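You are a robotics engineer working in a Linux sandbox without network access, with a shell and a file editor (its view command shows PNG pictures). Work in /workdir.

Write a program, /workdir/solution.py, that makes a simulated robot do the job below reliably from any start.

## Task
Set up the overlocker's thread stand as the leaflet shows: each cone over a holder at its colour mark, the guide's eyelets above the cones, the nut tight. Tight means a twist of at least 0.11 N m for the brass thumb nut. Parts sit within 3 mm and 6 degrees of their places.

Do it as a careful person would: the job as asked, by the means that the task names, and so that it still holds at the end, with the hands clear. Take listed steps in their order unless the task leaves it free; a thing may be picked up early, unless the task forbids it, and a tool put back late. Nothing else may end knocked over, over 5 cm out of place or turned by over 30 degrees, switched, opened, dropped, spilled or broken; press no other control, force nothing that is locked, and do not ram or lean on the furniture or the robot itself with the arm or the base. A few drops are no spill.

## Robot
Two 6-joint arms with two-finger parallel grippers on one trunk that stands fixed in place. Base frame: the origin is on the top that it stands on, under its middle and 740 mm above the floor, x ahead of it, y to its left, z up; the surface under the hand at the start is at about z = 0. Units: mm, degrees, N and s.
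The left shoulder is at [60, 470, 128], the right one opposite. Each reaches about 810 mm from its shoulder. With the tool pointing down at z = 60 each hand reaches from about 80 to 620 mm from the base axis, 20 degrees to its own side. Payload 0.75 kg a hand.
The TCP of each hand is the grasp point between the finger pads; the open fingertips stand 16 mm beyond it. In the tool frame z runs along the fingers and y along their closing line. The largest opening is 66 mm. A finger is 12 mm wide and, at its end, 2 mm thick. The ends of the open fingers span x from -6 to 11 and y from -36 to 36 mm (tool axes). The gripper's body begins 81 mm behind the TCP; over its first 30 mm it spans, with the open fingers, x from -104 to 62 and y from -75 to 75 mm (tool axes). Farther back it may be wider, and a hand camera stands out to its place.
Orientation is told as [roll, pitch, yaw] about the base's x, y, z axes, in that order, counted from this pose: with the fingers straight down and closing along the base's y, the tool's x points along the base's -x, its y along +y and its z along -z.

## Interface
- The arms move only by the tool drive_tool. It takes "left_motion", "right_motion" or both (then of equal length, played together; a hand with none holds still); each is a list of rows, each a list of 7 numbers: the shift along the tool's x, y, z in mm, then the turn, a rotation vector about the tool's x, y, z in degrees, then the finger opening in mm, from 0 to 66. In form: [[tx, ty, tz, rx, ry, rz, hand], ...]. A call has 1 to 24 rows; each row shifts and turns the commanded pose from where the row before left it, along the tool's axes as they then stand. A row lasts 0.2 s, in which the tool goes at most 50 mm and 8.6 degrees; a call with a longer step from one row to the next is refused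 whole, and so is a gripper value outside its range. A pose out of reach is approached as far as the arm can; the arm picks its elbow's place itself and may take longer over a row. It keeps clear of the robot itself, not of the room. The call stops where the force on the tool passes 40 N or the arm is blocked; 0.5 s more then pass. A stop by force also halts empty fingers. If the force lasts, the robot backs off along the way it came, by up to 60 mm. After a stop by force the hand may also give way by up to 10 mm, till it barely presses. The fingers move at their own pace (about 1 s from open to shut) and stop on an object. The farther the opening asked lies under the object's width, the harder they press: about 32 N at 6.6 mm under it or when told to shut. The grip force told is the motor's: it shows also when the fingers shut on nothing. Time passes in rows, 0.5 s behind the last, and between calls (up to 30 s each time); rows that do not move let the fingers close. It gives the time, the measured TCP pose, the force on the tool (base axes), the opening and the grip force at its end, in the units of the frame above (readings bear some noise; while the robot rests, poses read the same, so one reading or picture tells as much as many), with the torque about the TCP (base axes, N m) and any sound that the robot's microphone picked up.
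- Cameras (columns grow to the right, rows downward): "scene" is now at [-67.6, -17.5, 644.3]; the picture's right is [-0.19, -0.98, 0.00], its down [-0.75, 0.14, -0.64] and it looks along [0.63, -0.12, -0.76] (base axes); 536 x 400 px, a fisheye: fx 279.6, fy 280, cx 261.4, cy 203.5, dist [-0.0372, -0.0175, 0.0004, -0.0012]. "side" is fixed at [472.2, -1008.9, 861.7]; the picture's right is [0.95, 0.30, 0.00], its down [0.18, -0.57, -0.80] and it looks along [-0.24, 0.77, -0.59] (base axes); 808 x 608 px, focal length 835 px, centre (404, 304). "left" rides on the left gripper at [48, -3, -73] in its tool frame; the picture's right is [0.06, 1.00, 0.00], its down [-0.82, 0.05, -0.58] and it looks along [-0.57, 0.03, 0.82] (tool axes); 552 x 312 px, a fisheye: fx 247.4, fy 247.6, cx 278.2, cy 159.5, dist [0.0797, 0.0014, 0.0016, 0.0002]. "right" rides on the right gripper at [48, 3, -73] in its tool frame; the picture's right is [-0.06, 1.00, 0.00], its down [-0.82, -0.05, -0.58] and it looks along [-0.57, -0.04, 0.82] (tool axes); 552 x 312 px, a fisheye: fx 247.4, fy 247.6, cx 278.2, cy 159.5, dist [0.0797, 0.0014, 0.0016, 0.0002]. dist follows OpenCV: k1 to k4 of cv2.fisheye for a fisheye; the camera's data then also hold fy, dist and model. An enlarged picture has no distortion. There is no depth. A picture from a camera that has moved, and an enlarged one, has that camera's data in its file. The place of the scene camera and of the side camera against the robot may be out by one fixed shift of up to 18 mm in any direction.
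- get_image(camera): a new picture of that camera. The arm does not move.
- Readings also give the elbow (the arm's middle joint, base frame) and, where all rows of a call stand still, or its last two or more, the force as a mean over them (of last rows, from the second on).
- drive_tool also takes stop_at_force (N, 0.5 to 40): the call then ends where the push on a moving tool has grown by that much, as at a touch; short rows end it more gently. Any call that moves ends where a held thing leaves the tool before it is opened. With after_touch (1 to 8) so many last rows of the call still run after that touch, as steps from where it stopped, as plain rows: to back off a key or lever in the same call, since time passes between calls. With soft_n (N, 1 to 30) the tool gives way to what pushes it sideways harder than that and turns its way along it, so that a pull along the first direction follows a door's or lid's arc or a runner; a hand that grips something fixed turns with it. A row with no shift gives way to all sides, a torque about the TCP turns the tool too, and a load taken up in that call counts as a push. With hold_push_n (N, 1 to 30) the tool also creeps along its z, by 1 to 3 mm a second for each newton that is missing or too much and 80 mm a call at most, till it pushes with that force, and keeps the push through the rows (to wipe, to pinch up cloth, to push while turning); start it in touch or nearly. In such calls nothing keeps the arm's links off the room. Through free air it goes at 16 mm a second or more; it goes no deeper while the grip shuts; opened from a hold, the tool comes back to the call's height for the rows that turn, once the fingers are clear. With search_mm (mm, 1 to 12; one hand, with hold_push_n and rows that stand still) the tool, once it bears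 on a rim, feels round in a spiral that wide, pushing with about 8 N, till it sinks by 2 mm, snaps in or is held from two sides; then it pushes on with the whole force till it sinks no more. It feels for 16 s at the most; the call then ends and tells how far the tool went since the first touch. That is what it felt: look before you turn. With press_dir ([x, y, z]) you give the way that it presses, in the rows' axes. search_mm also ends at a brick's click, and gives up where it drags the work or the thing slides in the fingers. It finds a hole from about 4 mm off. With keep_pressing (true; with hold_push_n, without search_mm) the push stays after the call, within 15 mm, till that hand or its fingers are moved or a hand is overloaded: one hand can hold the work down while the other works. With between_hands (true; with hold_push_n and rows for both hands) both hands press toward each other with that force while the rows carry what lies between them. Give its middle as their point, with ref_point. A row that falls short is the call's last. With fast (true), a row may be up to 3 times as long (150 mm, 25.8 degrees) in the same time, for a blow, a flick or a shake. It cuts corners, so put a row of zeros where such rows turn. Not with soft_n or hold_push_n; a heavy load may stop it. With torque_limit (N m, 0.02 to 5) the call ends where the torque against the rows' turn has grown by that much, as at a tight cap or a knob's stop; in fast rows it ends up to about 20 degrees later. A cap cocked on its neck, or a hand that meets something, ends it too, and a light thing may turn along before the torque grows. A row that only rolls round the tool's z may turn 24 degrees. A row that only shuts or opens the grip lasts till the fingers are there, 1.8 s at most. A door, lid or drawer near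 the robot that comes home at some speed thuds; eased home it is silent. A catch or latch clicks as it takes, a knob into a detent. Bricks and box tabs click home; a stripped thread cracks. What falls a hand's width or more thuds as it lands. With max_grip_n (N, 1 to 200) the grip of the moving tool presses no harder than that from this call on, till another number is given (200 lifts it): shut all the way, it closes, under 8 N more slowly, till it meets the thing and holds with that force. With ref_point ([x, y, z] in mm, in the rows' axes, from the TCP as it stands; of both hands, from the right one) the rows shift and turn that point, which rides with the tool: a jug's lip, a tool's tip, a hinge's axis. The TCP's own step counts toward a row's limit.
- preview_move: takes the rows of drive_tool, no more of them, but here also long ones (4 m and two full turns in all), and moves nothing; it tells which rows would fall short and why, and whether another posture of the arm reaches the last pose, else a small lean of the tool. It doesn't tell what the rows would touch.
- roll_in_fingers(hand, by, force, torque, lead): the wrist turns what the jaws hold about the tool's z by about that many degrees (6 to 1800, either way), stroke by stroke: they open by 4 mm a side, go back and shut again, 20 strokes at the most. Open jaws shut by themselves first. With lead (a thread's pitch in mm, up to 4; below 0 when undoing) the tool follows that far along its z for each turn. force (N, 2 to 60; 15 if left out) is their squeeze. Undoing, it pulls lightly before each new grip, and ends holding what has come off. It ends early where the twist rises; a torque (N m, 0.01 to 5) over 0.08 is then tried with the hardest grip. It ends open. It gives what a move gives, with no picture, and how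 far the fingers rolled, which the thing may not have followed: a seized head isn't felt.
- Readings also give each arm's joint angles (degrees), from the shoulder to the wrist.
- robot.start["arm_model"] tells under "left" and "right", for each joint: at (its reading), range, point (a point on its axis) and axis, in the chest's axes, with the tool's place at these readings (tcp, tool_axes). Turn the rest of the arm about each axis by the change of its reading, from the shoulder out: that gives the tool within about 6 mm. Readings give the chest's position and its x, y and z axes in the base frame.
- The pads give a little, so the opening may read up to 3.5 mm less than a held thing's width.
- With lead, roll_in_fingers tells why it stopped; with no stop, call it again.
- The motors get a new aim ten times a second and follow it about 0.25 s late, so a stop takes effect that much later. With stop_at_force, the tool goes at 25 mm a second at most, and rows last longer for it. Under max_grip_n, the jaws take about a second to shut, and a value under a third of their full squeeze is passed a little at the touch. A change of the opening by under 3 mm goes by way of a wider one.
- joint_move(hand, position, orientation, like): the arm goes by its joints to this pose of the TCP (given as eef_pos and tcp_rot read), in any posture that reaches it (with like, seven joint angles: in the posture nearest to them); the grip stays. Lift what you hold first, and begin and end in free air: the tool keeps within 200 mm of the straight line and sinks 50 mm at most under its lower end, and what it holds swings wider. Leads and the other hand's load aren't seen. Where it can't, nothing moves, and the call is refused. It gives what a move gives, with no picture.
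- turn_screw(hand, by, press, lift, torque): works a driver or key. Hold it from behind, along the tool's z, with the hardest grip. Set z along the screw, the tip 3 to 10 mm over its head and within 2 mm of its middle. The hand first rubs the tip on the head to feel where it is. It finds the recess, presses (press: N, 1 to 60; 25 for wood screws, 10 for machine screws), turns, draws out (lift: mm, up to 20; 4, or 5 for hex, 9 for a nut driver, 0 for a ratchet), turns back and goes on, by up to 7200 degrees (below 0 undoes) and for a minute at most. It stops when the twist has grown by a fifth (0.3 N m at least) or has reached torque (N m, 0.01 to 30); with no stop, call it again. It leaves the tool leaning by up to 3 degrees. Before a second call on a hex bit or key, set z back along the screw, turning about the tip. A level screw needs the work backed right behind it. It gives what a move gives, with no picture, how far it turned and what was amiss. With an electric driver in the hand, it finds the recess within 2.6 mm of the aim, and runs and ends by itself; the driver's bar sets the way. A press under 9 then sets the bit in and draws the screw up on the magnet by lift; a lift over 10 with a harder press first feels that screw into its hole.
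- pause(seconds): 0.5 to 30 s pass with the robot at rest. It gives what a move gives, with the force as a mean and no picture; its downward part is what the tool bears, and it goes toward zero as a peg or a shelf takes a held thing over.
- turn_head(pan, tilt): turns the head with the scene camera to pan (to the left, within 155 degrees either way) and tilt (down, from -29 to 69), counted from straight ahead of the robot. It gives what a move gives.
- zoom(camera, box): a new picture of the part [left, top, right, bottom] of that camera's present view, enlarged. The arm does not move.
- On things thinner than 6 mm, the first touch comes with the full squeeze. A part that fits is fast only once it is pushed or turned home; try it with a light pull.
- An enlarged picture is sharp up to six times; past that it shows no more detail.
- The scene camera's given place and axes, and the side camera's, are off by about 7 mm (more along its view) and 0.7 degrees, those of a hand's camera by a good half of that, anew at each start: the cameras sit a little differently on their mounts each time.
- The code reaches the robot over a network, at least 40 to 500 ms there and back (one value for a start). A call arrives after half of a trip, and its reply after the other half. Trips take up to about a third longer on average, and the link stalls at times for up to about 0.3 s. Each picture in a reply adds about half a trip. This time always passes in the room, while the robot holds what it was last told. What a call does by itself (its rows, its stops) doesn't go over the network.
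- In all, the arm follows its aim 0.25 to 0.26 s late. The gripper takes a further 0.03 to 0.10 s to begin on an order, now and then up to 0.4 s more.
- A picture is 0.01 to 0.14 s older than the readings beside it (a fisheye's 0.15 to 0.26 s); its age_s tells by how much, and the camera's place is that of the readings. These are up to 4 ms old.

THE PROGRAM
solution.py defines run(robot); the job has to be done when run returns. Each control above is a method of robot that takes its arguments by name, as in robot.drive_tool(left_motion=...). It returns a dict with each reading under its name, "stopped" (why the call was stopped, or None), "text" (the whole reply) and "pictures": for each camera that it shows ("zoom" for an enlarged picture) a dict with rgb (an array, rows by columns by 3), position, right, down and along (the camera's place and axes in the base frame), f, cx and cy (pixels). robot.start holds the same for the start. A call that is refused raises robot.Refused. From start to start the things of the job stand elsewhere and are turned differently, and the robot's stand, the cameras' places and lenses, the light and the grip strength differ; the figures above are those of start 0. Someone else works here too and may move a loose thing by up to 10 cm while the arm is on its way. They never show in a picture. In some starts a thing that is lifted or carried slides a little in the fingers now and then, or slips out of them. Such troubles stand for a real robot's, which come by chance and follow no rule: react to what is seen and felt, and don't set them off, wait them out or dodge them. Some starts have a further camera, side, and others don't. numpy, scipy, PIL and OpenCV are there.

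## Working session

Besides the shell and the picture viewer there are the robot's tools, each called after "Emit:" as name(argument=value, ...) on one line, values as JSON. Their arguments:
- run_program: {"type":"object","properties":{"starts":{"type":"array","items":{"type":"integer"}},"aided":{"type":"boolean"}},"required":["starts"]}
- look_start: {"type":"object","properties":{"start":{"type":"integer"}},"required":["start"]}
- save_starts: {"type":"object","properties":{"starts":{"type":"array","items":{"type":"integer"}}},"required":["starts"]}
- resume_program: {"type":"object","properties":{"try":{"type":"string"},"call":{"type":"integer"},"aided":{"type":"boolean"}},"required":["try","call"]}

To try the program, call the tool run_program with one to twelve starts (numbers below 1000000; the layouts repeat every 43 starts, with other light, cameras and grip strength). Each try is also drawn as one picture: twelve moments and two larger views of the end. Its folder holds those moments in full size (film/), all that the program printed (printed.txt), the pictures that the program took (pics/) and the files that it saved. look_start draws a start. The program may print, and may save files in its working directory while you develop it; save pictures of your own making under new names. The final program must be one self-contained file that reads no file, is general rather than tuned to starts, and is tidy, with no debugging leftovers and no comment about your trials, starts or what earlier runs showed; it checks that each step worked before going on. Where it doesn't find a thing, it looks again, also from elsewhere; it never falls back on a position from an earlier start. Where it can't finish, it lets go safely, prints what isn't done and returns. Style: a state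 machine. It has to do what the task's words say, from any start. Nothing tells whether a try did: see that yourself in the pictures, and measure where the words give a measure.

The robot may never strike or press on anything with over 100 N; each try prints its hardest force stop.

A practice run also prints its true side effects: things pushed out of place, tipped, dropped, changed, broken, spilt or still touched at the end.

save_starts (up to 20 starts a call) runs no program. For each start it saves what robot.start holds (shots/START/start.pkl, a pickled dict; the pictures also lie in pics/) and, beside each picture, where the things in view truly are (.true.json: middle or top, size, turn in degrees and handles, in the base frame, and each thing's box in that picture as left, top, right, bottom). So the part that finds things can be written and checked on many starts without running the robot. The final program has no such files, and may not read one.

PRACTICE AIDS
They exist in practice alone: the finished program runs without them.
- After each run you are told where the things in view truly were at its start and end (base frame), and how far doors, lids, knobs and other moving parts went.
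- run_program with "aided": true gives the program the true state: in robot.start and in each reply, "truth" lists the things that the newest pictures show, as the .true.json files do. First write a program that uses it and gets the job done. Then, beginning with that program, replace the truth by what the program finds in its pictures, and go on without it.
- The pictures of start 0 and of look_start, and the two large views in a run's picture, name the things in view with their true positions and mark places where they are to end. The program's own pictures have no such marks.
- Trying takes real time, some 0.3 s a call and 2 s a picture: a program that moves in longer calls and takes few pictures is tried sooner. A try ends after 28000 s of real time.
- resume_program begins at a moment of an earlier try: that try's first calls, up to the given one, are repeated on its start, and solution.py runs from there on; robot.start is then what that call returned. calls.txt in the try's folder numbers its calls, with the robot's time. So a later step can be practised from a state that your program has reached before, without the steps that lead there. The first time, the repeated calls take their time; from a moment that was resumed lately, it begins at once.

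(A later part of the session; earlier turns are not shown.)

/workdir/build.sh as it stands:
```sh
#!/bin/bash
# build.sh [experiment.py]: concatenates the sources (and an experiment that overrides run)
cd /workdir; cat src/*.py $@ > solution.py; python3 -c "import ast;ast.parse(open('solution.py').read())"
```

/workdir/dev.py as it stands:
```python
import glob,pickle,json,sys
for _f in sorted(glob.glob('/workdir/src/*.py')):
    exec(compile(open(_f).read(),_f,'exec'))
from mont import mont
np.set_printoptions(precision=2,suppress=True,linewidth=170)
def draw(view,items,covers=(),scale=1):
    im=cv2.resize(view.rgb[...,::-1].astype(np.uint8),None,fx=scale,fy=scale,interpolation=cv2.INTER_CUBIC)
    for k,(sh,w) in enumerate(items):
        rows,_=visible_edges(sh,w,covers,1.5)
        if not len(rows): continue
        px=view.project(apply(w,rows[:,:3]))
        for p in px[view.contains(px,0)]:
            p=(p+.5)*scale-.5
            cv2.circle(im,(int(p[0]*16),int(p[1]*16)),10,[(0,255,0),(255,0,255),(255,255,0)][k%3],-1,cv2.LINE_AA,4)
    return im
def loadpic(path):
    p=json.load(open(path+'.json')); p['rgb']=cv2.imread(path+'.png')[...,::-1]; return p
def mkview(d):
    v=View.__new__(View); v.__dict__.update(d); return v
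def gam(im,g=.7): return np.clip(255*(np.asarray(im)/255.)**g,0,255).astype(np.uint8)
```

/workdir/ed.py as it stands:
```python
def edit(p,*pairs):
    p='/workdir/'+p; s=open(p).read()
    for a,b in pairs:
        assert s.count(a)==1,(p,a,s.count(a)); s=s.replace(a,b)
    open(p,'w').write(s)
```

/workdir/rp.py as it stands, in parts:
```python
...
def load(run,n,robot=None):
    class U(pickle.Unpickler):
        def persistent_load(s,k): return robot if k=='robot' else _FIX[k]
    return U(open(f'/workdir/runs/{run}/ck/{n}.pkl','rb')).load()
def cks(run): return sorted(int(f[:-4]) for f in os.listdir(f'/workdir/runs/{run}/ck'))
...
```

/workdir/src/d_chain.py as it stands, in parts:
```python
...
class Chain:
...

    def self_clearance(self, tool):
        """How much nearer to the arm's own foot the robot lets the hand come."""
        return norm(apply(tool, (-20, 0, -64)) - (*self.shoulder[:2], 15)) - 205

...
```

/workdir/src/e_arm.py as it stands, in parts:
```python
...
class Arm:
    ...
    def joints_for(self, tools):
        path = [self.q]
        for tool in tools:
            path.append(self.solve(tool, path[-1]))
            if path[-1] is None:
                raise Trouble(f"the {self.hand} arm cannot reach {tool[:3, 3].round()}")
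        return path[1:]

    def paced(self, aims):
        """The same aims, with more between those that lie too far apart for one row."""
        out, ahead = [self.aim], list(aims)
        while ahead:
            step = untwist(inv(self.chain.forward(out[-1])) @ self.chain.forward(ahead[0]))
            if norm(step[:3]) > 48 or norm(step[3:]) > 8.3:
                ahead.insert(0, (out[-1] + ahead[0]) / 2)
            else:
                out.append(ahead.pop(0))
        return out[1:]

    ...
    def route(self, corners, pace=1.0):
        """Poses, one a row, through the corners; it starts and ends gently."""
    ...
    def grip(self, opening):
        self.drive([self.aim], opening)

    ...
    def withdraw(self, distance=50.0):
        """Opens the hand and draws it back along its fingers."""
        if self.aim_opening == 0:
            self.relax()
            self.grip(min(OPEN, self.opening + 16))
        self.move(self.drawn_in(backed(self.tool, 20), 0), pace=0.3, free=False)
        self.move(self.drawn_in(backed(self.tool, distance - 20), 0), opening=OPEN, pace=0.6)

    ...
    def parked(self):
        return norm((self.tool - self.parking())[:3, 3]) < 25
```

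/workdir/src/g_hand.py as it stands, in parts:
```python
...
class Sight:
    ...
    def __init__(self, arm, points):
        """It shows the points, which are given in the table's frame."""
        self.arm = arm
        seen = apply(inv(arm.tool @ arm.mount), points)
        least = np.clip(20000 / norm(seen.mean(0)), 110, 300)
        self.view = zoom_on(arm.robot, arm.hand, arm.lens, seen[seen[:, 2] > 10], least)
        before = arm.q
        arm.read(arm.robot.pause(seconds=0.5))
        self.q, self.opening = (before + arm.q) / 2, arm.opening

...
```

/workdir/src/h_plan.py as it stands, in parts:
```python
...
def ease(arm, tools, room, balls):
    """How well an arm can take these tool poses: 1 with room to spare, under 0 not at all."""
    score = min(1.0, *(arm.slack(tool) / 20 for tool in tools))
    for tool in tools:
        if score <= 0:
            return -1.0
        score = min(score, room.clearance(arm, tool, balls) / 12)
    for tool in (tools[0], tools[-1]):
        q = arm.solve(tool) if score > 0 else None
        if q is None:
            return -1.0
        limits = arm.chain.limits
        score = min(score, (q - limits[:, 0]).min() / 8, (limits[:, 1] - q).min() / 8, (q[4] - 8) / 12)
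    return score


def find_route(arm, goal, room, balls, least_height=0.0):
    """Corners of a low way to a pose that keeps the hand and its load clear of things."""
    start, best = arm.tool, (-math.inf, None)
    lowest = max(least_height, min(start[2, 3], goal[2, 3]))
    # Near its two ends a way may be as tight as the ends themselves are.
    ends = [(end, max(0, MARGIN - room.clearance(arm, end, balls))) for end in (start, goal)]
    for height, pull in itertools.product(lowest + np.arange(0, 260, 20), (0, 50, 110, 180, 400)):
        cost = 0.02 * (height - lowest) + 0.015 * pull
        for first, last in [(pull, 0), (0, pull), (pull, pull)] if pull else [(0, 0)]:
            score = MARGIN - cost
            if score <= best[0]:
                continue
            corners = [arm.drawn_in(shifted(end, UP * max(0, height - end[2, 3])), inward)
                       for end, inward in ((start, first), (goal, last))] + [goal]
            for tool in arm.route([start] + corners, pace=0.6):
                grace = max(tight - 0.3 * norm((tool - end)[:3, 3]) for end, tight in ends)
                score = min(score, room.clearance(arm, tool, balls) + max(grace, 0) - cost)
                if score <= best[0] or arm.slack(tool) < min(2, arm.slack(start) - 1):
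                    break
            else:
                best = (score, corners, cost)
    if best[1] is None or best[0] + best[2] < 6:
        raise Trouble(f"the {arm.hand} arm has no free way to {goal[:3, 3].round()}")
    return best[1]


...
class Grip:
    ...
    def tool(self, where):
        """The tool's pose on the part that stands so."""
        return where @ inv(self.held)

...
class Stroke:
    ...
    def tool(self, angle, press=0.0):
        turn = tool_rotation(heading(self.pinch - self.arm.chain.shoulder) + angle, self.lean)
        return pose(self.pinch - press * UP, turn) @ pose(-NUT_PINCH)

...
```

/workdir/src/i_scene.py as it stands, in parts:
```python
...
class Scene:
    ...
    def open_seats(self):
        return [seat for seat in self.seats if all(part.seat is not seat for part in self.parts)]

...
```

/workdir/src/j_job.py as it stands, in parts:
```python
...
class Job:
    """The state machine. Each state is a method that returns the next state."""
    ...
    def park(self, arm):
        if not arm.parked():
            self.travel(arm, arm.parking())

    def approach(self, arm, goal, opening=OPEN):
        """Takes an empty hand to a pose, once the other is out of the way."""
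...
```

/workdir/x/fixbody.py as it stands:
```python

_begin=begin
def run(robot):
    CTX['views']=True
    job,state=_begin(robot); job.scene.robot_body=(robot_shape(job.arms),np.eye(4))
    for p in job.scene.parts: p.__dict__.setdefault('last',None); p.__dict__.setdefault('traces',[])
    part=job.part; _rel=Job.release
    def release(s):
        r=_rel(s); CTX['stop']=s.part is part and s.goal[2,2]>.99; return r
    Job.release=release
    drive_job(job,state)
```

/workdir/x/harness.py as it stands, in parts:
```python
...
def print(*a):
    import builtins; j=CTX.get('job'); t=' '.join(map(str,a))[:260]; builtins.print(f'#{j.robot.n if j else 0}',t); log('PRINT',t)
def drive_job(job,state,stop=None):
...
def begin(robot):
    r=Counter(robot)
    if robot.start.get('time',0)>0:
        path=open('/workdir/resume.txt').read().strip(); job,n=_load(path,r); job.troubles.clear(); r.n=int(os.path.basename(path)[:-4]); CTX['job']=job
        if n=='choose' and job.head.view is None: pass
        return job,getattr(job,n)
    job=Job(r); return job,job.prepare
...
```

```bash
cd /workdir && tail -32 runs/037_start1/log.txt | cut -c1-190; python3 - <<'E'
from rp import *
for n in cks('037_start1')[-5:]:
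    job,st=load('037_start1',n); a=job.arms[1]; print(n,st,a.q.round(1),a.tool[:3,3].round(),a.tool[:3,2])
print(a.chain.limits, job.goal, job.grip.lean)
E
```

```text
#344 t586 r156 carry
   move#345 r 3 [ 439. -272.  106.] err [-0.5 -0.4 -0.7] slack 242 g 45.0
#345 t588 r158 align
   find#347 scyellow 0.98 n124 [ 0.11  0.27  0.2   0.04  0.02 -0.01]
PRINT align: zero-size array to reduction operation minimum which has no identity
#347 t590 r161 recover
#350 t594 r164 set_aside
#350 t594 r164 carry
   move#352 r 3 [ 477. -343.   42.] err [-0.7 -1.  -0.2] slack 66 g 45.0
#352 t602 r174 align
   find#354 scyellow 0.98 n124 [ 0.58  0.05 -0.17  0.05 -0.12 -0.02]
   stand True [-0.91 -0.35  0.67 -0.12 -0.1   0.08]
#356 t606 r180 set_down
   move#357 r 1 [ 479. -343.   33.] err [-0.8 -0.9 -0.2] slack 67 g 45.0
   lower 8.1 [-28.17  -0.8   -2.53  -0.1    0.08  -0.08] F [-3.3 -0.3  5.1] g 45.0
#358 t611 r184 release
   move#361 r 1 [ 489. -351.   41.] err [0.1 0.5 0.2] slack 55 g 60.9
   move#362 r 1 [ 509. -361.   67.] err [-1.2  1.  -0.3] slack 34 g 66.0
#362 t618 r190 survey
   !! 363 drive_tool None ['right hand out of reach, approached as far as the arm can: row 5 (row 5: joint 5 at its end (1 is at the shoulder); short by 5.0 mm and 1.0 degrees)']
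PRINT survey: the right arm falls short
#364 t621 r192 recover
   !! 367 drive_tool None ['right hand out of reach, approached as far as the arm can: row 2 (row 2: joint 5 at its end (1 is at the shoulder); short by 6.0 mm and 0.0 degrees)']
PRINT recover: the right arm falls short
#368 t626 r195 recover
   !! 371 drive_tool None ['right hand out of reach, approached as far as the arm can: row 2 (row 2: joint 5 at its end (1 is at the shoulder); short by 7.0 mm and 0.0 degrees)']
PRINT recover: the right arm falls short
#372 t630 r197 recover
   !! 375 drive_tool None ['right hand out of reach, approached as far as the arm can: row 2 (row 2: joint 5 at its end (1 is at the shoulder); short by 8.0 mm and 0.0 degrees)']
PRINT recover: the right arm falls short
#376 t635 r199 recover
PRINT end t635 calls 376 seated 4 troubles {'align': 6, 'survey': 1, 'recover': 3}
352 align [  5.6  44.9  65.9  26.6 103.8  34.6] [ 477. -344.   41.] [-0.58  0.32 -0.75]
364 recover [  3.5  48.8  39.8  30.4 124.7  43.6] [ 508. -360.  137.] [-0.58  0.32 -0.75]
368 recover [  3.4  49.1  38.5  30.7 125.7  43.9] [ 509. -361.  141.] [-0.58  0.33 -0.75]
372 recover [  3.2  48.9  38.9  30.7 125.5  43.7] [ 508. -362.  141.] [-0.58  0.33 -0.75]
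376 recover [  3.2  48.9  38.8  30.7 125.7  43.7] [ 508. -363.  141.] [-0.58  0.33 -0.75]
[[-175.  175.]
 [-104.   70.]
 [   2.  178.]
 [-175.  175.]
 [-105.  126.]
 [-175.  175.]] [[  -0.08    0.5     0.86  397.56]
 [   0.05    0.87   -0.5  -297.62]
 [  -1.      0.     -0.09   29.78]
 [   0.      0.      0.      1.  ]] 54
```

View /workdir/runs/037_start1/film.png

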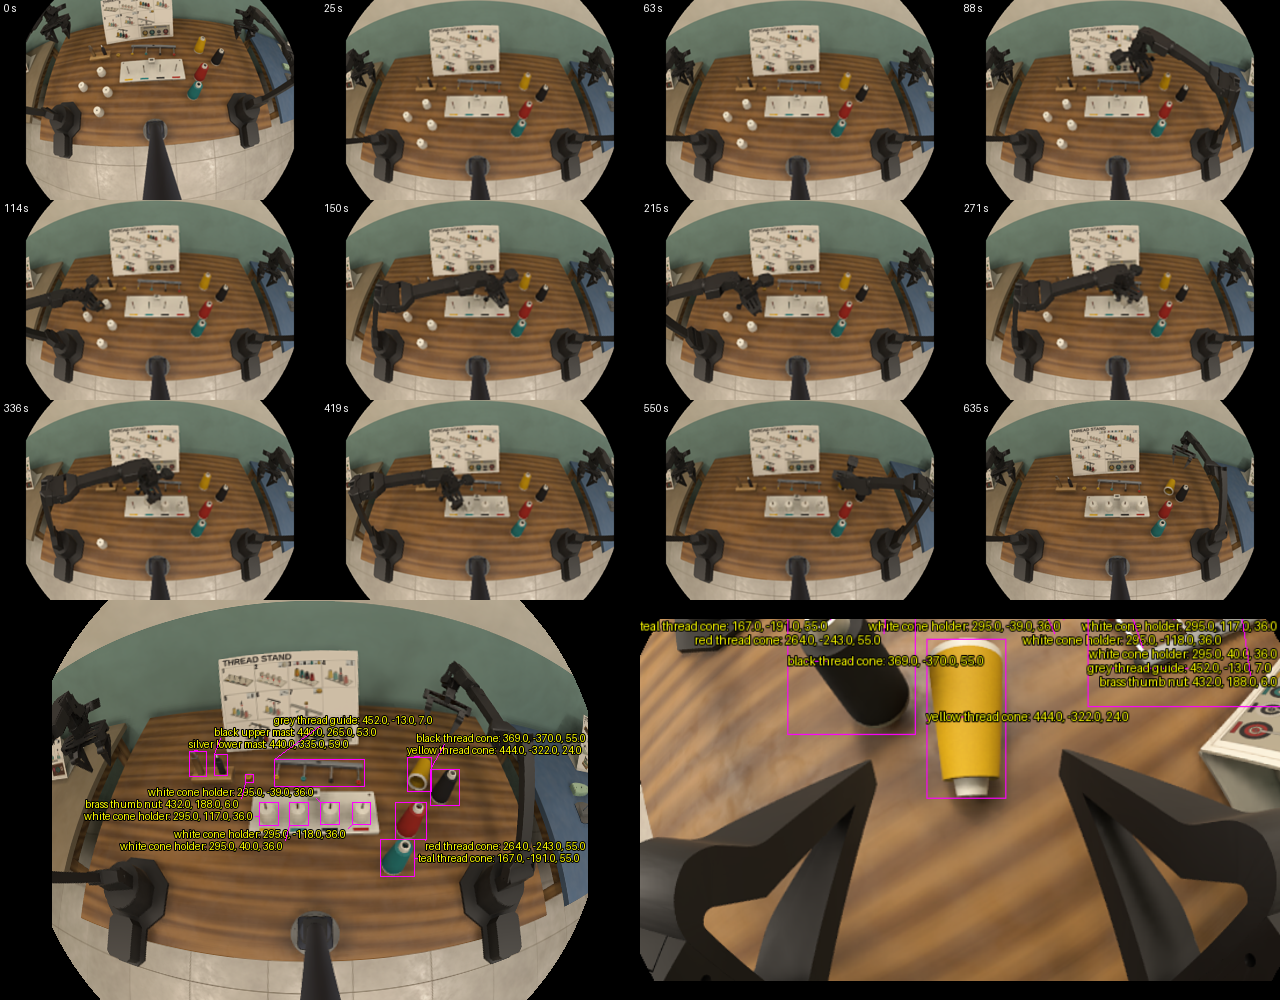

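```bash
cd /workdir && python3 - <<'E'
from ed import edit
edit('src/g_hand.py',
("seen[seen[:, 2] > 10], least)","seen[seen[:, 2] >= min(10, seen[:, 2].max())], least)"))
edit('src/d_chain.py',
('''    def self_clearance(self, tool):''','''    def spare(self, q):
        """How far the joints are from the ends of their ranges."""
        return np.minimum(q - self.limits[:, 0], self.limits[:, 1] - q).min()

    def self_clearance(self, tool):'''))
edit('src/e_arm.py',
('''    def paced(self, aims):''','''    def can_follow(self, tools):
        """Whether the joints stay within their ranges on the way through some poses."""
        least = min(2, self.chain.spare(self.q) - 0.3)
        with contextlib.suppress(Trouble):
            return all(self.chain.spare(q) > least for q in self.joints_for(tools))
        return False

    def paced(self, aims):'''))
edit('src/h_plan.py',
('''        limits = arm.chain.limits
        score = min(score, (q - limits[:, 0]).min() / 8, (limits[:, 1] - q).min() / 8, (q[4] - 8) / 12)
''','''        score = min(score, arm.chain.spare(q) / 8, (q[4] - 8) / 12)
'''),
('''            for tool in arm.route([start] + corners, pace=0.6):
''','''            tools = arm.route([start] + corners, pace=0.6)
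            for tool in tools:
'''),
('''            else:
                best = (score, corners, cost)
''','''            else:
                best = (score, corners, cost) if arm.can_follow(tools) else best
'''))
edit('src/j_job.py',
('''            if not arm.parked():
                arm.withdraw()
        return next_state''','''            if not arm.parked():
                with contextlib.suppress(Trouble):      # the arm may be at the end of its range
                    arm.withdraw()
        return next_state'''))
E
cat > x/drop2.py <<'E'


# ---- development: let go of cones and the guide on purpose; ends once the cones stand
SHARE={'holder':0,'cone':.8,'mast':0,'guide':1,'nut':0}
_choose=Job.choose
def choose(s):
    if not any(q.step<=1 for q in s.scene.open_seats()): CTX['stop']=True
    return _choose(s)
Job.choose=choose
def run(robot):
    CTX.update(views=True,most=14,limit=3600)
    drive_job(*begin(robot))
E
./build.sh x/harness.py x/fixbody.py; echo /workdir/runs/036_start1/ck/260.pkl > resume.txt
```

```text
(no output)
```

Emit:
resume_program(try="036_start1", call=260)

```text
start 1: the program ran to its end; ended at 563 s after 63 calls; force stops 0; side effects: none; picture: runs/038_start1/film.png
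truly, at the start (base frame, mm): white cone holder middle [99.0, 261.0, 20.0], turned 93.0 degrees; white cone holder middle [198.0, 223.0, 20.0], turned -167.0 degrees; white cone holder middle [320.0, 272.0, 20.0], turned -85.0 degrees; white cone holder middle [240.0, 372.0, 20.0], turned -118.0 degrees; yellow thread cone middle [454.0, -283.0, 55.0], turned 62.0 degrees; teal thread cone middle [167.0, -191.0, 55.0], turned 147.0 degrees; black thread cone middle [369.0, -370.0, 55.0], turned -81.0 degrees; red thread cone middle [264.0, -243.0, 55.0], turned -79.0 degrees; silver lower mast middle [440.0, 335.0, 59.0], turned -90.0 degrees; black upper mast middle [440.0, 265.0, 53.0], turned -90.0 degrees; grey thread guide middle [452.0, -13.0, 7.0], turned -95.0 degrees; brass thumb nut middle [432.0, 188.0, 6.0], turned 20.0 degrees
truly, at the end (base frame, mm): white cone holder middle [295.0, 117.0, 36.0], turned 117.0 degrees; white cone holder middle [295.0, -39.0, 36.0], turned -151.0 degrees; white cone holder middle [295.0, -118.0, 36.0], turned -116.0 degrees; white cone holder middle [295.0, 40.0, 36.0], turned -150.0 degrees; yellow thread cone middle [443.0, -272.0, 55.0], turned 137.0 degrees; teal thread cone middle [167.0, -191.0, 55.0], turned 147.0 degrees; black thread cone middle [369.0, -370.0, 55.0], turned -81.0 degrees; red thread cone middle [264.0, -243.0, 55.0], turned -79.0 degrees; silver lower mast middle [440.0, 335.0, 59.0], turned -90.0 degrees; black upper mast middle [440.0, 265.0, 53.0], turned -90.0 degrees; grey thread guide middle [452.0, -13.0, 7.0], turned -95.0 degrees; brass thumb nut middle [432.0, 188.0, 6.0], turned 20.0 degrees; leaflet middle [651.0, 73.0, 133.0], turned -86.0 degrees
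#323 end t563 calls 323 seated 4 troubles {}
```

```bash
cd /workdir && cut -c1-190 runs/038_start1/log.txt | grep -v -E "move#|creep|lower" | head -70
```

```text
#260 t0 r0 recover
#267 t472 r5 survey
#270 t478 r8 take_stock
   scene finds#277 cyellow []
   scene fallen#281 cyellow 2 0.36 [ 407. -361.   -5.] axis [-0.   -0.01  1.  ]
#281 t478 r26 choose
#281 t478 r26 search
   scene finds#289 cyellow []
   scene fallen#293 cyellow 2 0.37 [ 413. -366.   -8.] axis [-0.03  0.01  1.  ]
   right fallen#300 cyellow 7 0.97 [ 443. -341.   28.] axis [-0.16 -0.98 -0.09]
#300 t507 r57 choose
#300 t507 r60 fetch cyellow right lean 54 turn 0 from [ 443. -341.   28.] to [ 445. -275.    0.] RELAY axis [-0.16 -0.98 -0.09] -> [0. 0. 1.] pinch [ 0.  0. 84.]
   find#305 scyellow 0.89 n170 [-2.03  2.61  0.27 -0.06  1.04  2.61]
#311 t536 r74 carry
#313 t548 r87 align
   find#315 scyellow 0.99 n123 [ 0.25  0.34 -0.17  0.38 -0.01 -0.01]
   stand False [0. 0. 0. 0. 0. 0.]
#317 t552 r92 set_down
#319 t556 r95 release
#323 t563 r99 survey
PRINT end t563 calls 323 seated 4 troubles {}
```

```bash
cd /workdir && ./build.sh x/harness.py x/drop.py x/drop2.py
```

```text
(no output)
```

Emit:
run_program(starts=[47,48,50,51,52,53,54,55,56,57,59,62])

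```text
start 47: the program ran to its end; ended at 1174 s after 752 calls; force stops 0; side effects: none; picture: runs/039_start47/film.png
truly, at the start (base frame, mm): white cone holder middle [144.0, 35.0, 20.0], turned 17.0 degrees; white cone holder middle [248.0, 172.0, 20.0], turned 102.0 degrees; white cone holder middle [317.0, 218.0, 20.0], turned -84.0 degrees; white cone holder middle [176.0, 261.0, 20.0], turned 51.0 degrees; yellow thread cone middle [401.0, -502.0, 55.0], turned 100.0 degrees; teal thread cone middle [83.0, -279.0, 55.0], turned -15.0 degrees; black thread cone middle [188.0, -397.0, 55.0], turned -64.0 degrees; red thread cone middle [257.0, -313.0, 55.0], turned 92.0 degrees; silver lower mast middle [440.0, 235.0, 59.0], turned -90.0 degrees; black upper mast middle [440.0, 165.0, 53.0], turned -90.0 degrees; grey thread guide middle [456.0, -125.0, 7.0], turned -106.0 degrees; brass thumb nut middle [414.0, 100.0, 6.0], turned -70.0 degrees; leaflet middle [663.0, -90.0, 133.0], turned -89.0 degrees
truly, at the end (base frame, mm): white cone holder middle [295.0, -217.0, 36.0], turned -16.0 degrees; white cone holder middle [296.0, -139.0, 36.0], turned 97.0 degrees; white cone holder middle [295.0, -61.0, 36.0], turned -106.0 degrees; white cone holder middle [295.0, 17.0, 36.0], turned 49.0 degrees; yellow thread cone middle [295.0, 16.0, 71.0], turned 120.0 degrees; teal thread cone middle [295.0, -61.0, 71.0], turned -40.0 degrees; black thread cone middle [295.0, -139.0, 71.0], turned -170.0 degrees; red thread cone middle [294.0, -218.0, 71.0], turned 12.0 degrees; silver lower mast middle [440.0, 235.0, 59.0], turned -90.0 degrees; black upper mast middle [440.0, 165.0, 53.0], turned -90.0 degrees; grey thread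 guide middle [456.0, -125.0, 7.0], turned -106.0 degrees; brass thumb nut middle [174.0, -52.0, 6.0], turned -72.0 degrees
#245 carry: the yellow cone is not in the fingers
#373 carry: the teal cone is not in the fingers
#386 check: the teal cone is not where it was put
#452 carry: the black cone is not in the fingers
#504 fetch: the black cone is not where it was
#526 fetch: the black cone is not where it was
#638 carry: the red cone is not in the fingers
#651 check: the red cone is not where it was put
#668 carry: stopped in row 10 (right hand): the held thing left the tool; the commanded pose is now the measured one
#752 end t1173 calls 752 seated 8 troubles {'carry': 5, 'check': 2, 'fetch': 2}

start 48: the program ran to its end; ended at 1578 s after 987 calls; force stops 0; side effects: none; picture: runs/039_start48/film.png
truly, at the start (base frame, mm): white cone holder middle [113.0, 281.0, 20.0], turned 122.0 degrees; white cone holder middle [235.0, 441.0, 20.0], turned 15.0 degrees; white cone holder middle [240.0, 300.0, 20.0], turned -36.0 degrees; white cone holder middle [321.0, 328.0, 20.0], turned 135.0 degrees; yellow thread cone middle [390.0, -294.0, 55.0], turned -60.0 degrees; teal thread cone middle [166.0, -210.0, 55.0], turned -112.0 degrees; black thread cone middle [209.0, -383.0, 55.0], turned -53.0 degrees; red thread cone middle [272.0, -195.0, 55.0], turned 72.0 degrees; silver lower mast middle [440.0, 385.0, 59.0], turned -90.0 degrees; black upper mast middle [440.0, 315.0, 53.0], turned -90.0 degrees; grey thread guide middle [462.0, 9.0, 7.0], turned -86.0 degrees; brass thumb nut middle [431.0, 193.0, 6.0], turned -150.0 degrees; leaflet middle [638.0, 68.0, 133.0], turned -94.0 degrees
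truly, at the end (base frame, mm): white cone holder middle [295.0, 167.0, 36.0], turned 144.0 degrees; white cone holder middle [296.0, 89.0, 36.0], turned -64.0 degrees; white cone holder middle [295.0, -67.0, 36.0], turned -42.0 degrees; white cone holder middle [295.0, 11.0, 36.0], turned 69.0 degrees; yellow thread cone middle [296.0, 167.0, 71.0], turned 73.0 degrees; teal thread cone middle [263.0, 70.0, 86.0], turned -151.0 degrees; black thread cone middle [295.0, 11.0, 71.0], turned -14.0 degrees; red thread cone middle [294.0, -67.0, 71.0], turned 71.0 degrees; silver lower mast middle [440.0, 385.0, 59.0], turned -90.0 degrees; black upper mast middle [440.0, 315.0, 53.0], turned -90.0 degrees; grey thread guide middle [462.0, 9.0, 7.0], turned -86.0 degrees; brass thumb nut middle [431.0, 193.0, 6.0], turned -149.0 degrees
#227 carry: the yellow cone is not in the fingers
#241 check: the yellow cone is not where it was put
#480 carry: the teal cone is not in the fingers
#493 check: the teal cone is not where it was put
#817 carry: the black cone is not in the fingers
#987 Not done: no teal cone in its seat; no lower mast in its seat; no upper mast in its seat; no guide in its seat; no nut in its seat; the nut is not tight
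#987 end t1571 calls 987 seated 7 troubles {'carry': 3, 'check': 2}

start 50: the program ran to its end; ended at 1473 s after 796 calls; force stops 0; side effects: none; picture: runs/039_start50/film.png
truly, at the start (base frame, mm): white cone holder middle [201.0, 244.0, 20.0], turned 17.0 degrees; white cone holder middle [215.0, 339.0, 20.0], turned -66.0 degrees; white cone holder middle [337.0, 301.0, 20.0], turned -120.0 degrees; white cone holder middle [319.0, 449.0, 20.0], turned -98.0 degrees; yellow thread cone middle [265.0, -274.0, 55.0], turned 28.0 degrees; teal thread cone middle [189.0, -166.0, 55.0], turned 112.0 degrees; black thread cone middle [102.0, -241.0, 55.0], turned 78.0 degrees; red thread cone middle [448.0, -202.0, 55.0], turned 81.0 degrees; silver lower mast middle [440.0, 385.0, 59.0], turned -90.0 degrees; black upper mast middle [440.0, 315.0, 53.0], turned -90.0 degrees; grey thread guide middle [472.0, 41.0, 7.0], turned -84.0 degrees; brass thumb nut middle [501.0, 233.0, 6.0], turned 41.0 degrees; leaflet middle [673.0, 104.0, 133.0], turned -91.0 degrees
truly, at the end (base frame, mm): white cone holder middle [295.0, 11.0, 36.0], turned -28.0 degrees; white cone holder middle [294.0, 89.0, 36.0], turned -83.0 degrees; white cone holder middle [295.0, -68.0, 36.0], turned -156.0 degrees; white cone holder middle [295.0, 166.0, 36.0], turned -144.0 degrees; yellow thread cone middle [296.0, 167.0, 71.0], turned 42.0 degrees; teal thread cone middle [295.0, 89.0, 71.0], turned 138.0 degrees; black thread cone middle [295.0, 11.0, 71.0], turned -48.0 degrees; red thread cone middle [295.0, -68.0, 71.0], turned -3.0 degrees; silver lower mast middle [440.0, 385.0, 59.0], turned -90.0 degrees; black upper mast middle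 [440.0, 315.0, 53.0], turned -90.0 degrees; grey thread guide middle [472.0, 41.0, 7.0], turned -84.0 degrees; brass thumb nut middle [501.0, 233.0, 6.0], turned 41.0 degrees
#69 fetch: the holder is not where it was
#239 carry: the yellow cone is not in the fingers
#309 carry: the teal cone is not in the fingers
#322 check: the teal cone is not where it was put
#349 fetch: the left arm falls short
#365 fetch: the left arm falls short
#381 fetch: the left arm falls short
#397 fetch: the left arm falls short
#413 fetch: the left arm falls short
#453 carry: the left arm falls short
#564 carry: the black cone is not in the fingers
#699 carry: the red cone is not in the fingers
#712 check: the red cone is not where it was put
#796 end t1471 calls 796 seated 8 troubles {'fetch': 6, 'carry': 5, 'check': 2}

start 51: the program ran to its end; ended at 1479 s after 1101 calls; force stops 0; side effects: none; picture: runs/039_start51/film.png
truly, at the start (base frame, mm): white cone holder middle [144.0, 41.0, 20.0], turned 35.0 degrees; white cone holder middle [168.0, 185.0, 20.0], turned 174.0 degrees; white cone holder middle [301.0, 177.0, 20.0], turned 147.0 degrees; white cone holder middle [228.0, 342.0, 20.0], turned -46.0 degrees; yellow thread cone middle [430.0, -345.0, 55.0], turned -143.0 degrees; teal thread cone middle [131.0, -304.0, 55.0], turned -99.0 degrees; black thread cone middle [187.0, -402.0, 55.0], turned -164.0 degrees; red thread cone middle [339.0, -346.0, 55.0], turned 75.0 degrees; silver lower mast middle [390.0, 285.0, 59.0], turned -90.0 degrees; black upper mast middle [390.0, 215.0, 53.0], turned -90.0 degrees; grey thread guide middle [434.0, -139.0, 7.0], turned -93.0 degrees; brass thumb nut middle [487.0, 65.0, 6.0], turned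 101.0 degrees
truly, at the end (base frame, mm): white cone holder middle [245.0, -166.0, 36.0], turned 32.0 degrees; white cone holder middle [245.0, -11.0, 36.0], turned 176.0 degrees; white cone holder middle [245.0, -89.0, 36.0], turned 157.0 degrees; white cone holder middle [245.0, 67.0, 36.0], turned -76.0 degrees; yellow thread cone middle [245.0, 67.0, 71.0], turned -92.0 degrees; teal thread cone middle [244.0, -13.0, 71.0], turned -99.0 degrees; black thread cone middle [129.0, -342.0, 24.0], turned -111.0 degrees; red thread cone middle [244.0, -167.0, 71.0], turned 110.0 degrees; silver lower mast middle [390.0, 285.0, 59.0], turned -90.0 degrees; black upper mast middle [390.0, 215.0, 53.0], turned -90.0 degrees; grey thread guide middle [434.0, -139.0, 7.0], turned -93.0 degrees; brass thumb nut middle [487.0, 65.0, 6.0], turned 101.0 degrees
#290 carry: the black cone is not in the fingers
#325 carry: the red cone is not in the fingers
#406 choose: no black cone is within reach
#482 choose: no black cone is within reach
#623 choose: no black cone is within reach
#659 choose: no black cone is within reach
#883 choose: no black cone is within reach
#916 choose: no black cone is within reach
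#1101 Not done: no black cone in its seat; no lower mast in its seat; no upper mast in its seat; no guide in its seat; no nut in its seat; the nut is not tight
#1101 end t1479 calls 1101 seated 7 troubles {'carry': 2, 'choose': 6}

start 52: the program ran to its end; ended at 610 s after 418 calls; force stops 0; side effects: none; picture: runs/039_start52/film.png
truly, at the start (base frame, mm): white cone holder middle [156.0, 155.0, 20.0], turned 47.0 degrees; white cone holder middle [55.0, 205.0, 20.0], turned 144.0 degrees; white cone holder middle [380.0, 77.0, 20.0], turned 170.0 degrees; white cone holder middle [299.0, 234.0, 20.0], turned -106.0 degrees; yellow thread cone middle [289.0, -468.0, 55.0], turned -91.0 degrees; teal thread cone middle [35.0, -281.0, 55.0], turned -178.0 degrees; black thread cone middle [202.0, -522.0, 55.0], turned 169.0 degrees; red thread cone middle [204.0, -320.0, 55.0], turned -75.0 degrees; silver lower mast middle [390.0, 235.0, 59.0], turned -90.0 degrees; black upper mast middle [390.0, 165.0, 53.0], turned -90.0 degrees; grey thread guide middle [411.0, -154.0, 7.0], turned -81.0 degrees; brass thumb nut middle [412.0, 19.0, 6.0], turned -62.0 degrees; leaflet middle [609.0, -60.0, 133.0], turned -90.0 degrees
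truly, at the end (base frame, mm): white cone holder middle [244.0, -217.0, 36.0], turned 6.0 degrees; white cone holder middle [245.0, 17.0, 36.0], turned 172.0 degrees; white cone holder middle [244.0, -139.0, 36.0], turned 173.0 degrees; white cone holder middle [245.0, -61.0, 36.0], turned -136.0 degrees; yellow thread cone middle [245.0, 17.0, 71.0], turned -23.0 degrees; teal thread cone middle [244.0, -62.0, 71.0], turned 123.0 degrees; black thread cone middle [244.0, -141.0, 71.0], turned -136.0 degrees; red thread cone middle [245.0, -218.0, 71.0], turned -67.0 degrees; silver lower mast middle [390.0, 235.0, 59.0], turned -90.0 degrees; black upper mast middle [390.0, 165.0, 53.0], turned -90.0 degrees; grey thread guide middle [411.0, -154.0, 7.0], turned -81.0 degrees; brass thumb nut middle [412.0, 19.0, 6.0], turned -62.0 degrees
#268 carry: the teal cone is not in the fingers
#418 end t609 calls 418 seated 8 troubles {'carry': 1}

start 53: the program ran to its end; ended at 884 s after 558 calls; force stops 0; side effects: none; picture: runs/039_start53/film.png
truly, at the start (base frame, mm): white cone holder middle [116.0, 207.0, 20.0], turned -166.0 degrees; white cone holder middle [20.0, 279.0, 20.0], turned 44.0 degrees; white cone holder middle [353.0, 153.0, 20.0], turned -165.0 degrees; white cone holder middle [263.0, 286.0, 20.0], turned 55.0 degrees; yellow thread cone middle [237.0, -304.0, 55.0], turned -62.0 degrees; teal thread cone middle [48.0, -194.0, 55.0], turned -4.0 degrees; black thread cone middle [41.0, -295.0, 55.0], turned -155.0 degrees; red thread cone middle [359.0, -270.0, 55.0], turned -49.0 degrees; silver lower mast middle [340.0, 335.0, 59.0], turned -90.0 degrees; black upper mast middle [340.0, 265.0, 53.0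], turned -90.0 degrees; grey thread guide middle [348.0, -71.0, 7.0], turned -82.0 degrees; brass thumb nut middle [424.0, 172.0, 6.0], turned -145.0 degrees; leaflet middle [519.0, -83.0, 133.0], turned -90.0 degrees
truly, at the end (base frame, mm): white cone holder middle [195.0, -38.0, 36.0], turned -179.0 degrees; white cone holder middle [195.0, 39.0, 36.0], turned 72.0 degrees; white cone holder middle [194.0, -117.0, 36.0], turned -178.0 degrees; white cone holder middle [195.0, 116.0, 36.0], turned 13.0 degrees; yellow thread cone middle [195.0, 115.0, 71.0], turned 3.0 degrees; teal thread cone middle [195.0, 38.0, 71.0], turned -25.0 degrees; black thread cone middle [195.0, -40.0, 71.0], turned -145.0 degrees; red thread cone middle [194.0, -117.0, 71.0], turned -10.0 degrees; silver lower mast middle [340.0, 335.0, 59.0], turned -90.0 degrees; black upper mast middle [340.0, 265.0, 53.0], turned -90.0 degrees; grey thread guide middle [348.0, -71.0, 7.0], turned -82.0 degrees; brass thumb nut middle [424.0, 172.0, 6.0], turned -145.0 degrees
#226 carry: the yellow cone is not in the fingers
#349 carry: the teal cone is not in the fingers
#415 carry: the black cone is not in the fingers
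#510 carry: the red cone is not in the fingers
#558 end t883 calls 558 seated 8 troubles {'carry': 4}

start 54: the program ran to its end; ended at 1426 s after 732 calls; force stops 0; side effects: none; picture: runs/039_start54/film.png
truly, at the start (base frame, mm): white cone holder middle [245.0, 255.0, 20.0], turned -166.0 degrees; white cone holder middle [45.0, 268.0, 20.0], turned -79.0 degrees; white cone holder middle [331.0, 282.0, 20.0], turned -116.0 degrees; white cone holder middle [335.0, 360.0, 20.0], turned -130.0 degrees; yellow thread cone middle [432.0, -394.0, 55.0], turned -40.0 degrees; teal thread cone middle [139.0, -150.0, 55.0], turned -64.0 degrees; black thread cone middle [324.0, -370.0, 55.0], turned 140.0 degrees; red thread cone middle [413.0, -258.0, 55.0], turned -146.0 degrees; silver lower mast middle [440.0, 335.0, 59.0], turned -90.0 degrees; black upper mast middle [440.0, 265.0, 53.0], turned -90.0 degrees; grey thread guide middle [442.0, -41.0, 7.0], turned -94.0 degrees; brass thumb nut middle [419.0, 185.0, 6.0], turned 9.0 degrees; leaflet middle [630.0, -78.0, 133.0], turned -93.0 degrees
truly, at the end (base frame, mm): white cone holder middle [295.0, -39.0, 36.0], turned -150.0 degrees; white cone holder middle [295.0, 39.0, 36.0], turned -42.0 degrees; white cone holder middle [295.0, 116.0, 36.0], turned -138.0 degrees; white cone holder middle [295.0, -117.0, 36.0], turned 157.0 degrees; yellow thread cone middle [296.0, 115.0, 71.0], turned -39.0 degrees; teal thread cone middle [295.0, 39.0, 71.0], turned -124.0 degrees; black thread cone middle [295.0, -38.0, 71.0], turned 169.0 degrees; red thread cone middle [294.0, -118.0, 71.0], turned -123.0 degrees; silver lower mast middle [440.0, 335.0, 59.0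], turned -90.0 degrees; black upper mast middle [440.0, 265.0, 53.0], turned -90.0 degrees; grey thread guide middle [443.0, -41.0, 7.0], turned -94.0 degrees; brass thumb nut middle [419.0, 185.0, 6.0], turned 9.0 degrees
#69 fetch: the holder is not where it was
#244 carry: the yellow cone is not in the fingers
#334 align: the yellow cone does not sit well in the fingers
#426 carry: the teal cone is not in the fingers
#439 check: the teal cone is not where it was put
#537 carry: the black cone is not in the fingers
#675 carry: the red cone is not in the fingers
#732 end t1424 calls 732 seated 8 troubles {'fetch': 1, 'carry': 4, 'align': 1, 'check': 1}

start 55: the program ran to its end; ended at 1140 s after 790 calls; force stops 0; side effects: none; picture: runs/039_start55/film.png
truly, at the start (base frame, mm): white cone holder middle [218.0, 81.0, 20.0], turned -142.0 degrees; white cone holder middle [222.0, 243.0, 20.0], turned -148.0 degrees; white cone holder middle [296.0, 91.0, 20.0], turned 3.0 degrees; white cone holder middle [333.0, 247.0, 20.0], turned -48.0 degrees; yellow thread cone middle [499.0, -540.0, 55.0], turned 42.0 degrees; teal thread cone middle [217.0, -360.0, 55.0], turned 55.0 degrees; black thread cone middle [202.0, -510.0, 55.0], turned -110.0 degrees; red thread cone middle [377.0, -431.0, 55.0], turned 118.0 degrees; silver lower mast middle [440.0, 185.0, 59.0], turned -90.0 degrees; black upper mast middle [440.0, 115.0, 53.0], turned -90.0 degrees; grey thread guide middle [449.0, -220.0, 7.0], turned -82.0 degrees; brass thumb nut middle [512.0, 65.0, 6.0], turned -43.0 degrees; leaflet middle [633.0, -241.0, 133.0], turned -87.0 degrees
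truly, at the end (base frame, mm): white cone holder middle [295.0, -267.0, 36.0], turned -152.0 degrees; white cone holder middle [295.0, -34.0, 36.0], turned -158.0 degrees; white cone holder middle [295.0, -190.0, 36.0], turned -14.0 degrees; white cone holder middle [295.0, -111.0, 36.0], turned -78.0 degrees; yellow thread cone middle [294.0, -34.0, 71.0], turned 129.0 degrees; teal thread cone middle [294.0, -111.0, 71.0], turned 77.0 degrees; black thread cone middle [294.0, -190.0, 71.0], turned 119.0 degrees; red thread cone middle [294.0, -267.0, 71.0], turned 170.0 degrees; silver lower mast middle [440.0, 185.0, 59.0], turned -90.0 degrees; black upper mast middle [440.0, 115.0, 53.0], turned -90.0 degrees; grey thread guide middle [449.0, -220.0, 7.0], turned -82.0 degrees; brass thumb nut middle [177.0, -102.0, 6.0], turned -69.0 degrees
#220 carry: stopped in row 1 (left hand): the held thing left the tool; the commanded pose is now the measured one
#278 carry: the yellow cone is not in the fingers
#296 fetch: the yellow cone is not where it was
#311 fetch: the yellow cone is not where it was
#392 carry: the teal cone is not in the fingers
#449 fetch: stopped in row 6 (right hand): the held thing left the tool; the commanded pose is now the measured one
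#475 carry: the black cone is not in the fingers
#488 check: the black cone is not where it was put
#613 carry: the red cone is not in the fingers
#626 check: the red cone is not where it was put
#790 end t1139 calls 790 seated 8 troubles {'carry': 5, 'fetch': 3, 'check': 2}

start 56: the program ran to its end; ended at 916 s after 582 calls; force stops 0; side effects: none; picture: runs/039_start56/film.png
truly, at the start (base frame, mm): white cone holder middle [120.0, 9.0, 20.0], turned 93.0 degrees; white cone holder middle [190.0, 108.0, 20.0], turned -2.0 degrees; white cone holder middle [355.0, 37.0, 20.0], turned -22.0 degrees; white cone holder middle [269.0, 202.0, 20.0], turned -115.0 degrees; yellow thread cone middle [434.0, -452.0, 55.0], turned -49.0 degrees; teal thread cone middle [167.0, -271.0, 55.0], turned 170.0 degrees; black thread cone middle [215.0, -308.0, 55.0], turned -48.0 degrees; red thread cone middle [343.0, -368.0, 55.0], turned 96.0 degrees; silver lower mast middle [440.0, 185.0, 59.0], turned -90.0 degrees; black upper mast middle [440.0, 115.0, 53.0], turned -90.0 degrees; grey thread guide middle [460.0, -180.0, 7.0], turned -86.0 degrees; brass thumb nut middle [474.0, -5.0, 6.0], turned -127.0 degrees; leaflet middle [634.0, -160.0, 133.0], turned -86.0 degrees
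truly, at the end (base frame, mm): white cone holder middle [296.0, -267.0, 36.0], turned 94.0 degrees; white cone holder middle [295.0, -189.0, 36.0], turned -29.0 degrees; white cone holder middle [295.0, -33.0, 36.0], turned -49.0 degrees; white cone holder middle [295.0, -111.0, 36.0], turned -133.0 degrees; yellow thread cone middle [296.0, -32.0, 71.0], turned 12.0 degrees; teal thread cone middle [296.0, -112.0, 71.0], turned 49.0 degrees; black thread cone middle [295.0, -189.0, 71.0], turned 89.0 degrees; red thread cone middle [295.0, -267.0, 71.0], turned 114.0 degrees; silver lower mast middle [440.0, 185.0, 59.0], turned -90.0 degrees; black upper mast middle [440.0, 115.0, 53.0], turned -90.0 degrees; grey thread guide middle [460.0, -180.0, 7.0], turned -86.0 degrees; brass thumb nut middle [170.0, -118.0, 6.0], turned -156.0 degrees
#277 carry: the yellow cone is not in the fingers
#344 carry: the teal cone is not in the fingers
#438 carry: the black cone is not in the fingers
#535 carry: the red cone is not in the fingers
#582 end t915 calls 582 seated 8 troubles {'carry': 4}

start 57: the program ran to its end; ended at 1194 s after 785 calls; force stops 0; side effects: none; picture: runs/039_start57/film.png
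truly, at the start (base frame, mm): white cone holder middle [158.0, 231.0, 20.0], turned -51.0 degrees; white cone holder middle [243.0, 288.0, 20.0], turned 41.0 degrees; white cone holder middle [323.0, 251.0, 20.0], turned -35.0 degrees; white cone holder middle [346.0, 355.0, 20.0], turned 5.0 degrees; yellow thread cone middle [440.0, -340.0, 55.0], turned 28.0 degrees; teal thread cone middle [148.0, -186.0, 55.0], turned 12.0 degrees; black thread cone middle [95.0, -309.0, 55.0], turned -152.0 degrees; red thread cone middle [466.0, -232.0, 55.0], turned 41.0 degrees; silver lower mast middle [440.0, 335.0, 59.0], turned -90.0 degrees; black upper mast middle [440.0, 265.0, 53.0], turned -90.0 degrees; grey thread guide middle [438.0, -37.0, 7.0], turned -87.0 degrees; brass thumb nut middle [527.0, 227.0, 6.0], turned -32.0 degrees; leaflet middle [647.0, -93.0, 133.0], turned -98.0 degrees
truly, at the end (base frame, mm): white cone holder middle [295.0, 117.0, 36.0], turned -40.0 degrees; white cone holder middle [295.0, 40.0, 36.0], turned 15.0 degrees; white cone holder middle [294.0, -39.0, 36.0], turned -29.0 degrees; white cone holder middle [295.0, -117.0, 36.0], turned -57.0 degrees; yellow thread cone middle [295.0, 118.0, 71.0], turned 119.0 degrees; teal thread cone middle [280.0, 26.0, 83.0], turned -18.0 degrees; black thread cone middle [294.0, -38.0, 71.0], turned -164.0 degrees; red thread cone middle [294.0, -118.0, 71.0], turned 66.0 degrees; silver lower mast middle [440.0, 335.0, 59.0], turned -90.0 degrees; black upper mast middle [440.0, 265.0, 53.0], turned -90.0 degrees; grey thread guide middle [435.0, -38.0, 7.0], turned -86.0 degrees; brass thumb nut middle [527.0, 227.0, 6.0], turned -32.0 degrees
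#226 carry: the yellow cone is not in the fingers
#343 carry: the teal cone is not in the fingers
#356 check: the teal cone is not where it was put
#641 carry: the black cone is not in the fingers
#785 Not done: no teal cone in its seat; no lower mast in its seat; no upper mast in its seat; no guide in its seat; no nut in its seat; the nut is not tight
#785 end t1185 calls 785 seated 7 troubles {'carry': 3, 'check': 1}

start 59: the program ran to its end; ended at 862 s after 592 calls; force stops 0; side effects: none; picture: runs/039_start59/film.png
truly, at the start (base frame, mm): white cone holder middle [188.0, 221.0, 20.0], turned -80.0 degrees; white cone holder middle [118.0, 307.0, 20.0], turned -60.0 degrees; white cone holder middle [269.0, 369.0, 20.0], turned 90.0 degrees; white cone holder middle [348.0, 422.0, 20.0], turned 134.0 degrees; yellow thread cone middle [320.0, -315.0, 55.0], turned -18.0 degrees; teal thread cone middle [143.0, -56.0, 55.0], turned 166.0 degrees; black thread cone middle [174.0, -290.0, 55.0], turned -81.0 degrees; red thread cone middle [409.0, -192.0, 55.0], turned -88.0 degrees; silver lower mast middle [440.0, 435.0, 59.0], turned -90.0 degrees; black upper mast middle [440.0, 365.0, 53.0], turned -90.0 degrees; grey thread guide middle [466.0, -11.0, 7.0], turned -80.0 degrees; brass thumb nut middle [436.0, 174.0, 6.0], turned 116.0 degrees
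truly, at the end (base frame, mm): white cone holder middle [295.0, -18.0, 36.0], turned -84.0 degrees; white cone holder middle [295.0, 139.0, 36.0], turned -45.0 degrees; white cone holder middle [295.0, 60.0, 36.0], turned 16.0 degrees; white cone holder middle [295.0, 217.0, 36.0], turned 18.0 degrees; yellow thread cone middle [294.0, 218.0, 71.0], turned 150.0 degrees; teal thread cone middle [296.0, 139.0, 71.0], turned -168.0 degrees; black thread cone middle [295.0, 60.0, 71.0], turned -53.0 degrees; red thread cone middle [294.0, -18.0, 71.0], turned -60.0 degrees; silver lower mast middle [440.0, 435.0, 59.0], turned -90.0 degrees; black upper mast middle [440.0, 365.0, 53.0], turned -90.0 degrees; grey thread guide middle [466.0, -11.0, 7.0], turned -80.0 degrees; brass thumb nut middle [436.0, 174.0, 6.0], turned 116.0 degrees
#249 carry: the yellow cone is not in the fingers
#262 check: the yellow cone is not where it was put
#403 carry: the black cone is not in the fingers
#416 check: the black cone is not where it was put
#539 carry: the red cone is not in the fingers
#592 end t862 calls 592 seated 8 troubles {'carry': 3, 'check': 2}

start 62: the program ran to its end; ended at 980 s after 613 calls; force stops 1, the hardest at 40 N; side effects: none; picture: runs/039_start62/film.png
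truly, at the start (base frame, mm): white cone holder middle [218.0, 300.0, 20.0], turned -69.0 degrees; white cone holder middle [229.0, 455.0, 20.0], turned -157.0 degrees; white cone holder middle [354.0, 365.0, 20.0], turned 91.0 degrees; white cone holder middle [355.0, 456.0, 20.0], turned -144.0 degrees; yellow thread cone middle [305.0, -352.0, 55.0], turned -141.0 degrees; teal thread cone middle [155.0, -111.0, 55.0], turned 179.0 degrees; black thread cone middle [163.0, -330.0, 55.0], turned -123.0 degrees; red thread cone middle [304.0, -237.0, 55.0], turned -123.0 degrees; silver lower mast middle [440.0, 385.0, 59.0], turned -90.0 degrees; black upper mast middle [440.0, 315.0, 53.0], turned -90.0 degrees; grey thread guide middle [426.0, -16.0, 7.0], turned -94.0 degrees; brass thumb nut middle [292.0, 320.0, 6.0], turned -152.0 degrees
truly, at the end (base frame, mm): white cone holder middle [295.0, -68.0, 36.0], turned -94.0 degrees; white cone holder middle [295.0, 89.0, 36.0], turned 144.0 degrees; white cone holder middle [295.0, 167.0, 36.0], turned 74.0 degrees; white cone holder middle [295.0, 12.0, 36.0], turned 137.0 degrees; yellow thread cone middle [295.0, 167.0, 71.0], turned 126.0 degrees; teal thread cone middle [294.0, 90.0, 71.0], turned -145.0 degrees; black thread cone middle [296.0, 12.0, 71.0], turned -28.0 degrees; red thread cone middle [296.0, -67.0, 71.0], turned -109.0 degrees; silver lower mast middle [440.0, 385.0, 59.0], turned -90.0 degrees; black upper mast middle [440.0, 315.0, 53.0], turned -90.0 degrees; grey thread guide middle [426.0, -16.0, 7.0], turned -94.0 degrees; brass thumb nut middle [292.0, 320.0, 6.0], turned -152.0 degrees
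#210 carry: the yellow cone is not in the fingers
#311 carry: the teal cone is not in the fingers
#407 carry: the black cone is not in the fingers
#420 check: the black cone is not where it was put
#613 end t979 calls 613 seated 8 troubles {'carry': 3, 'check': 1}
```

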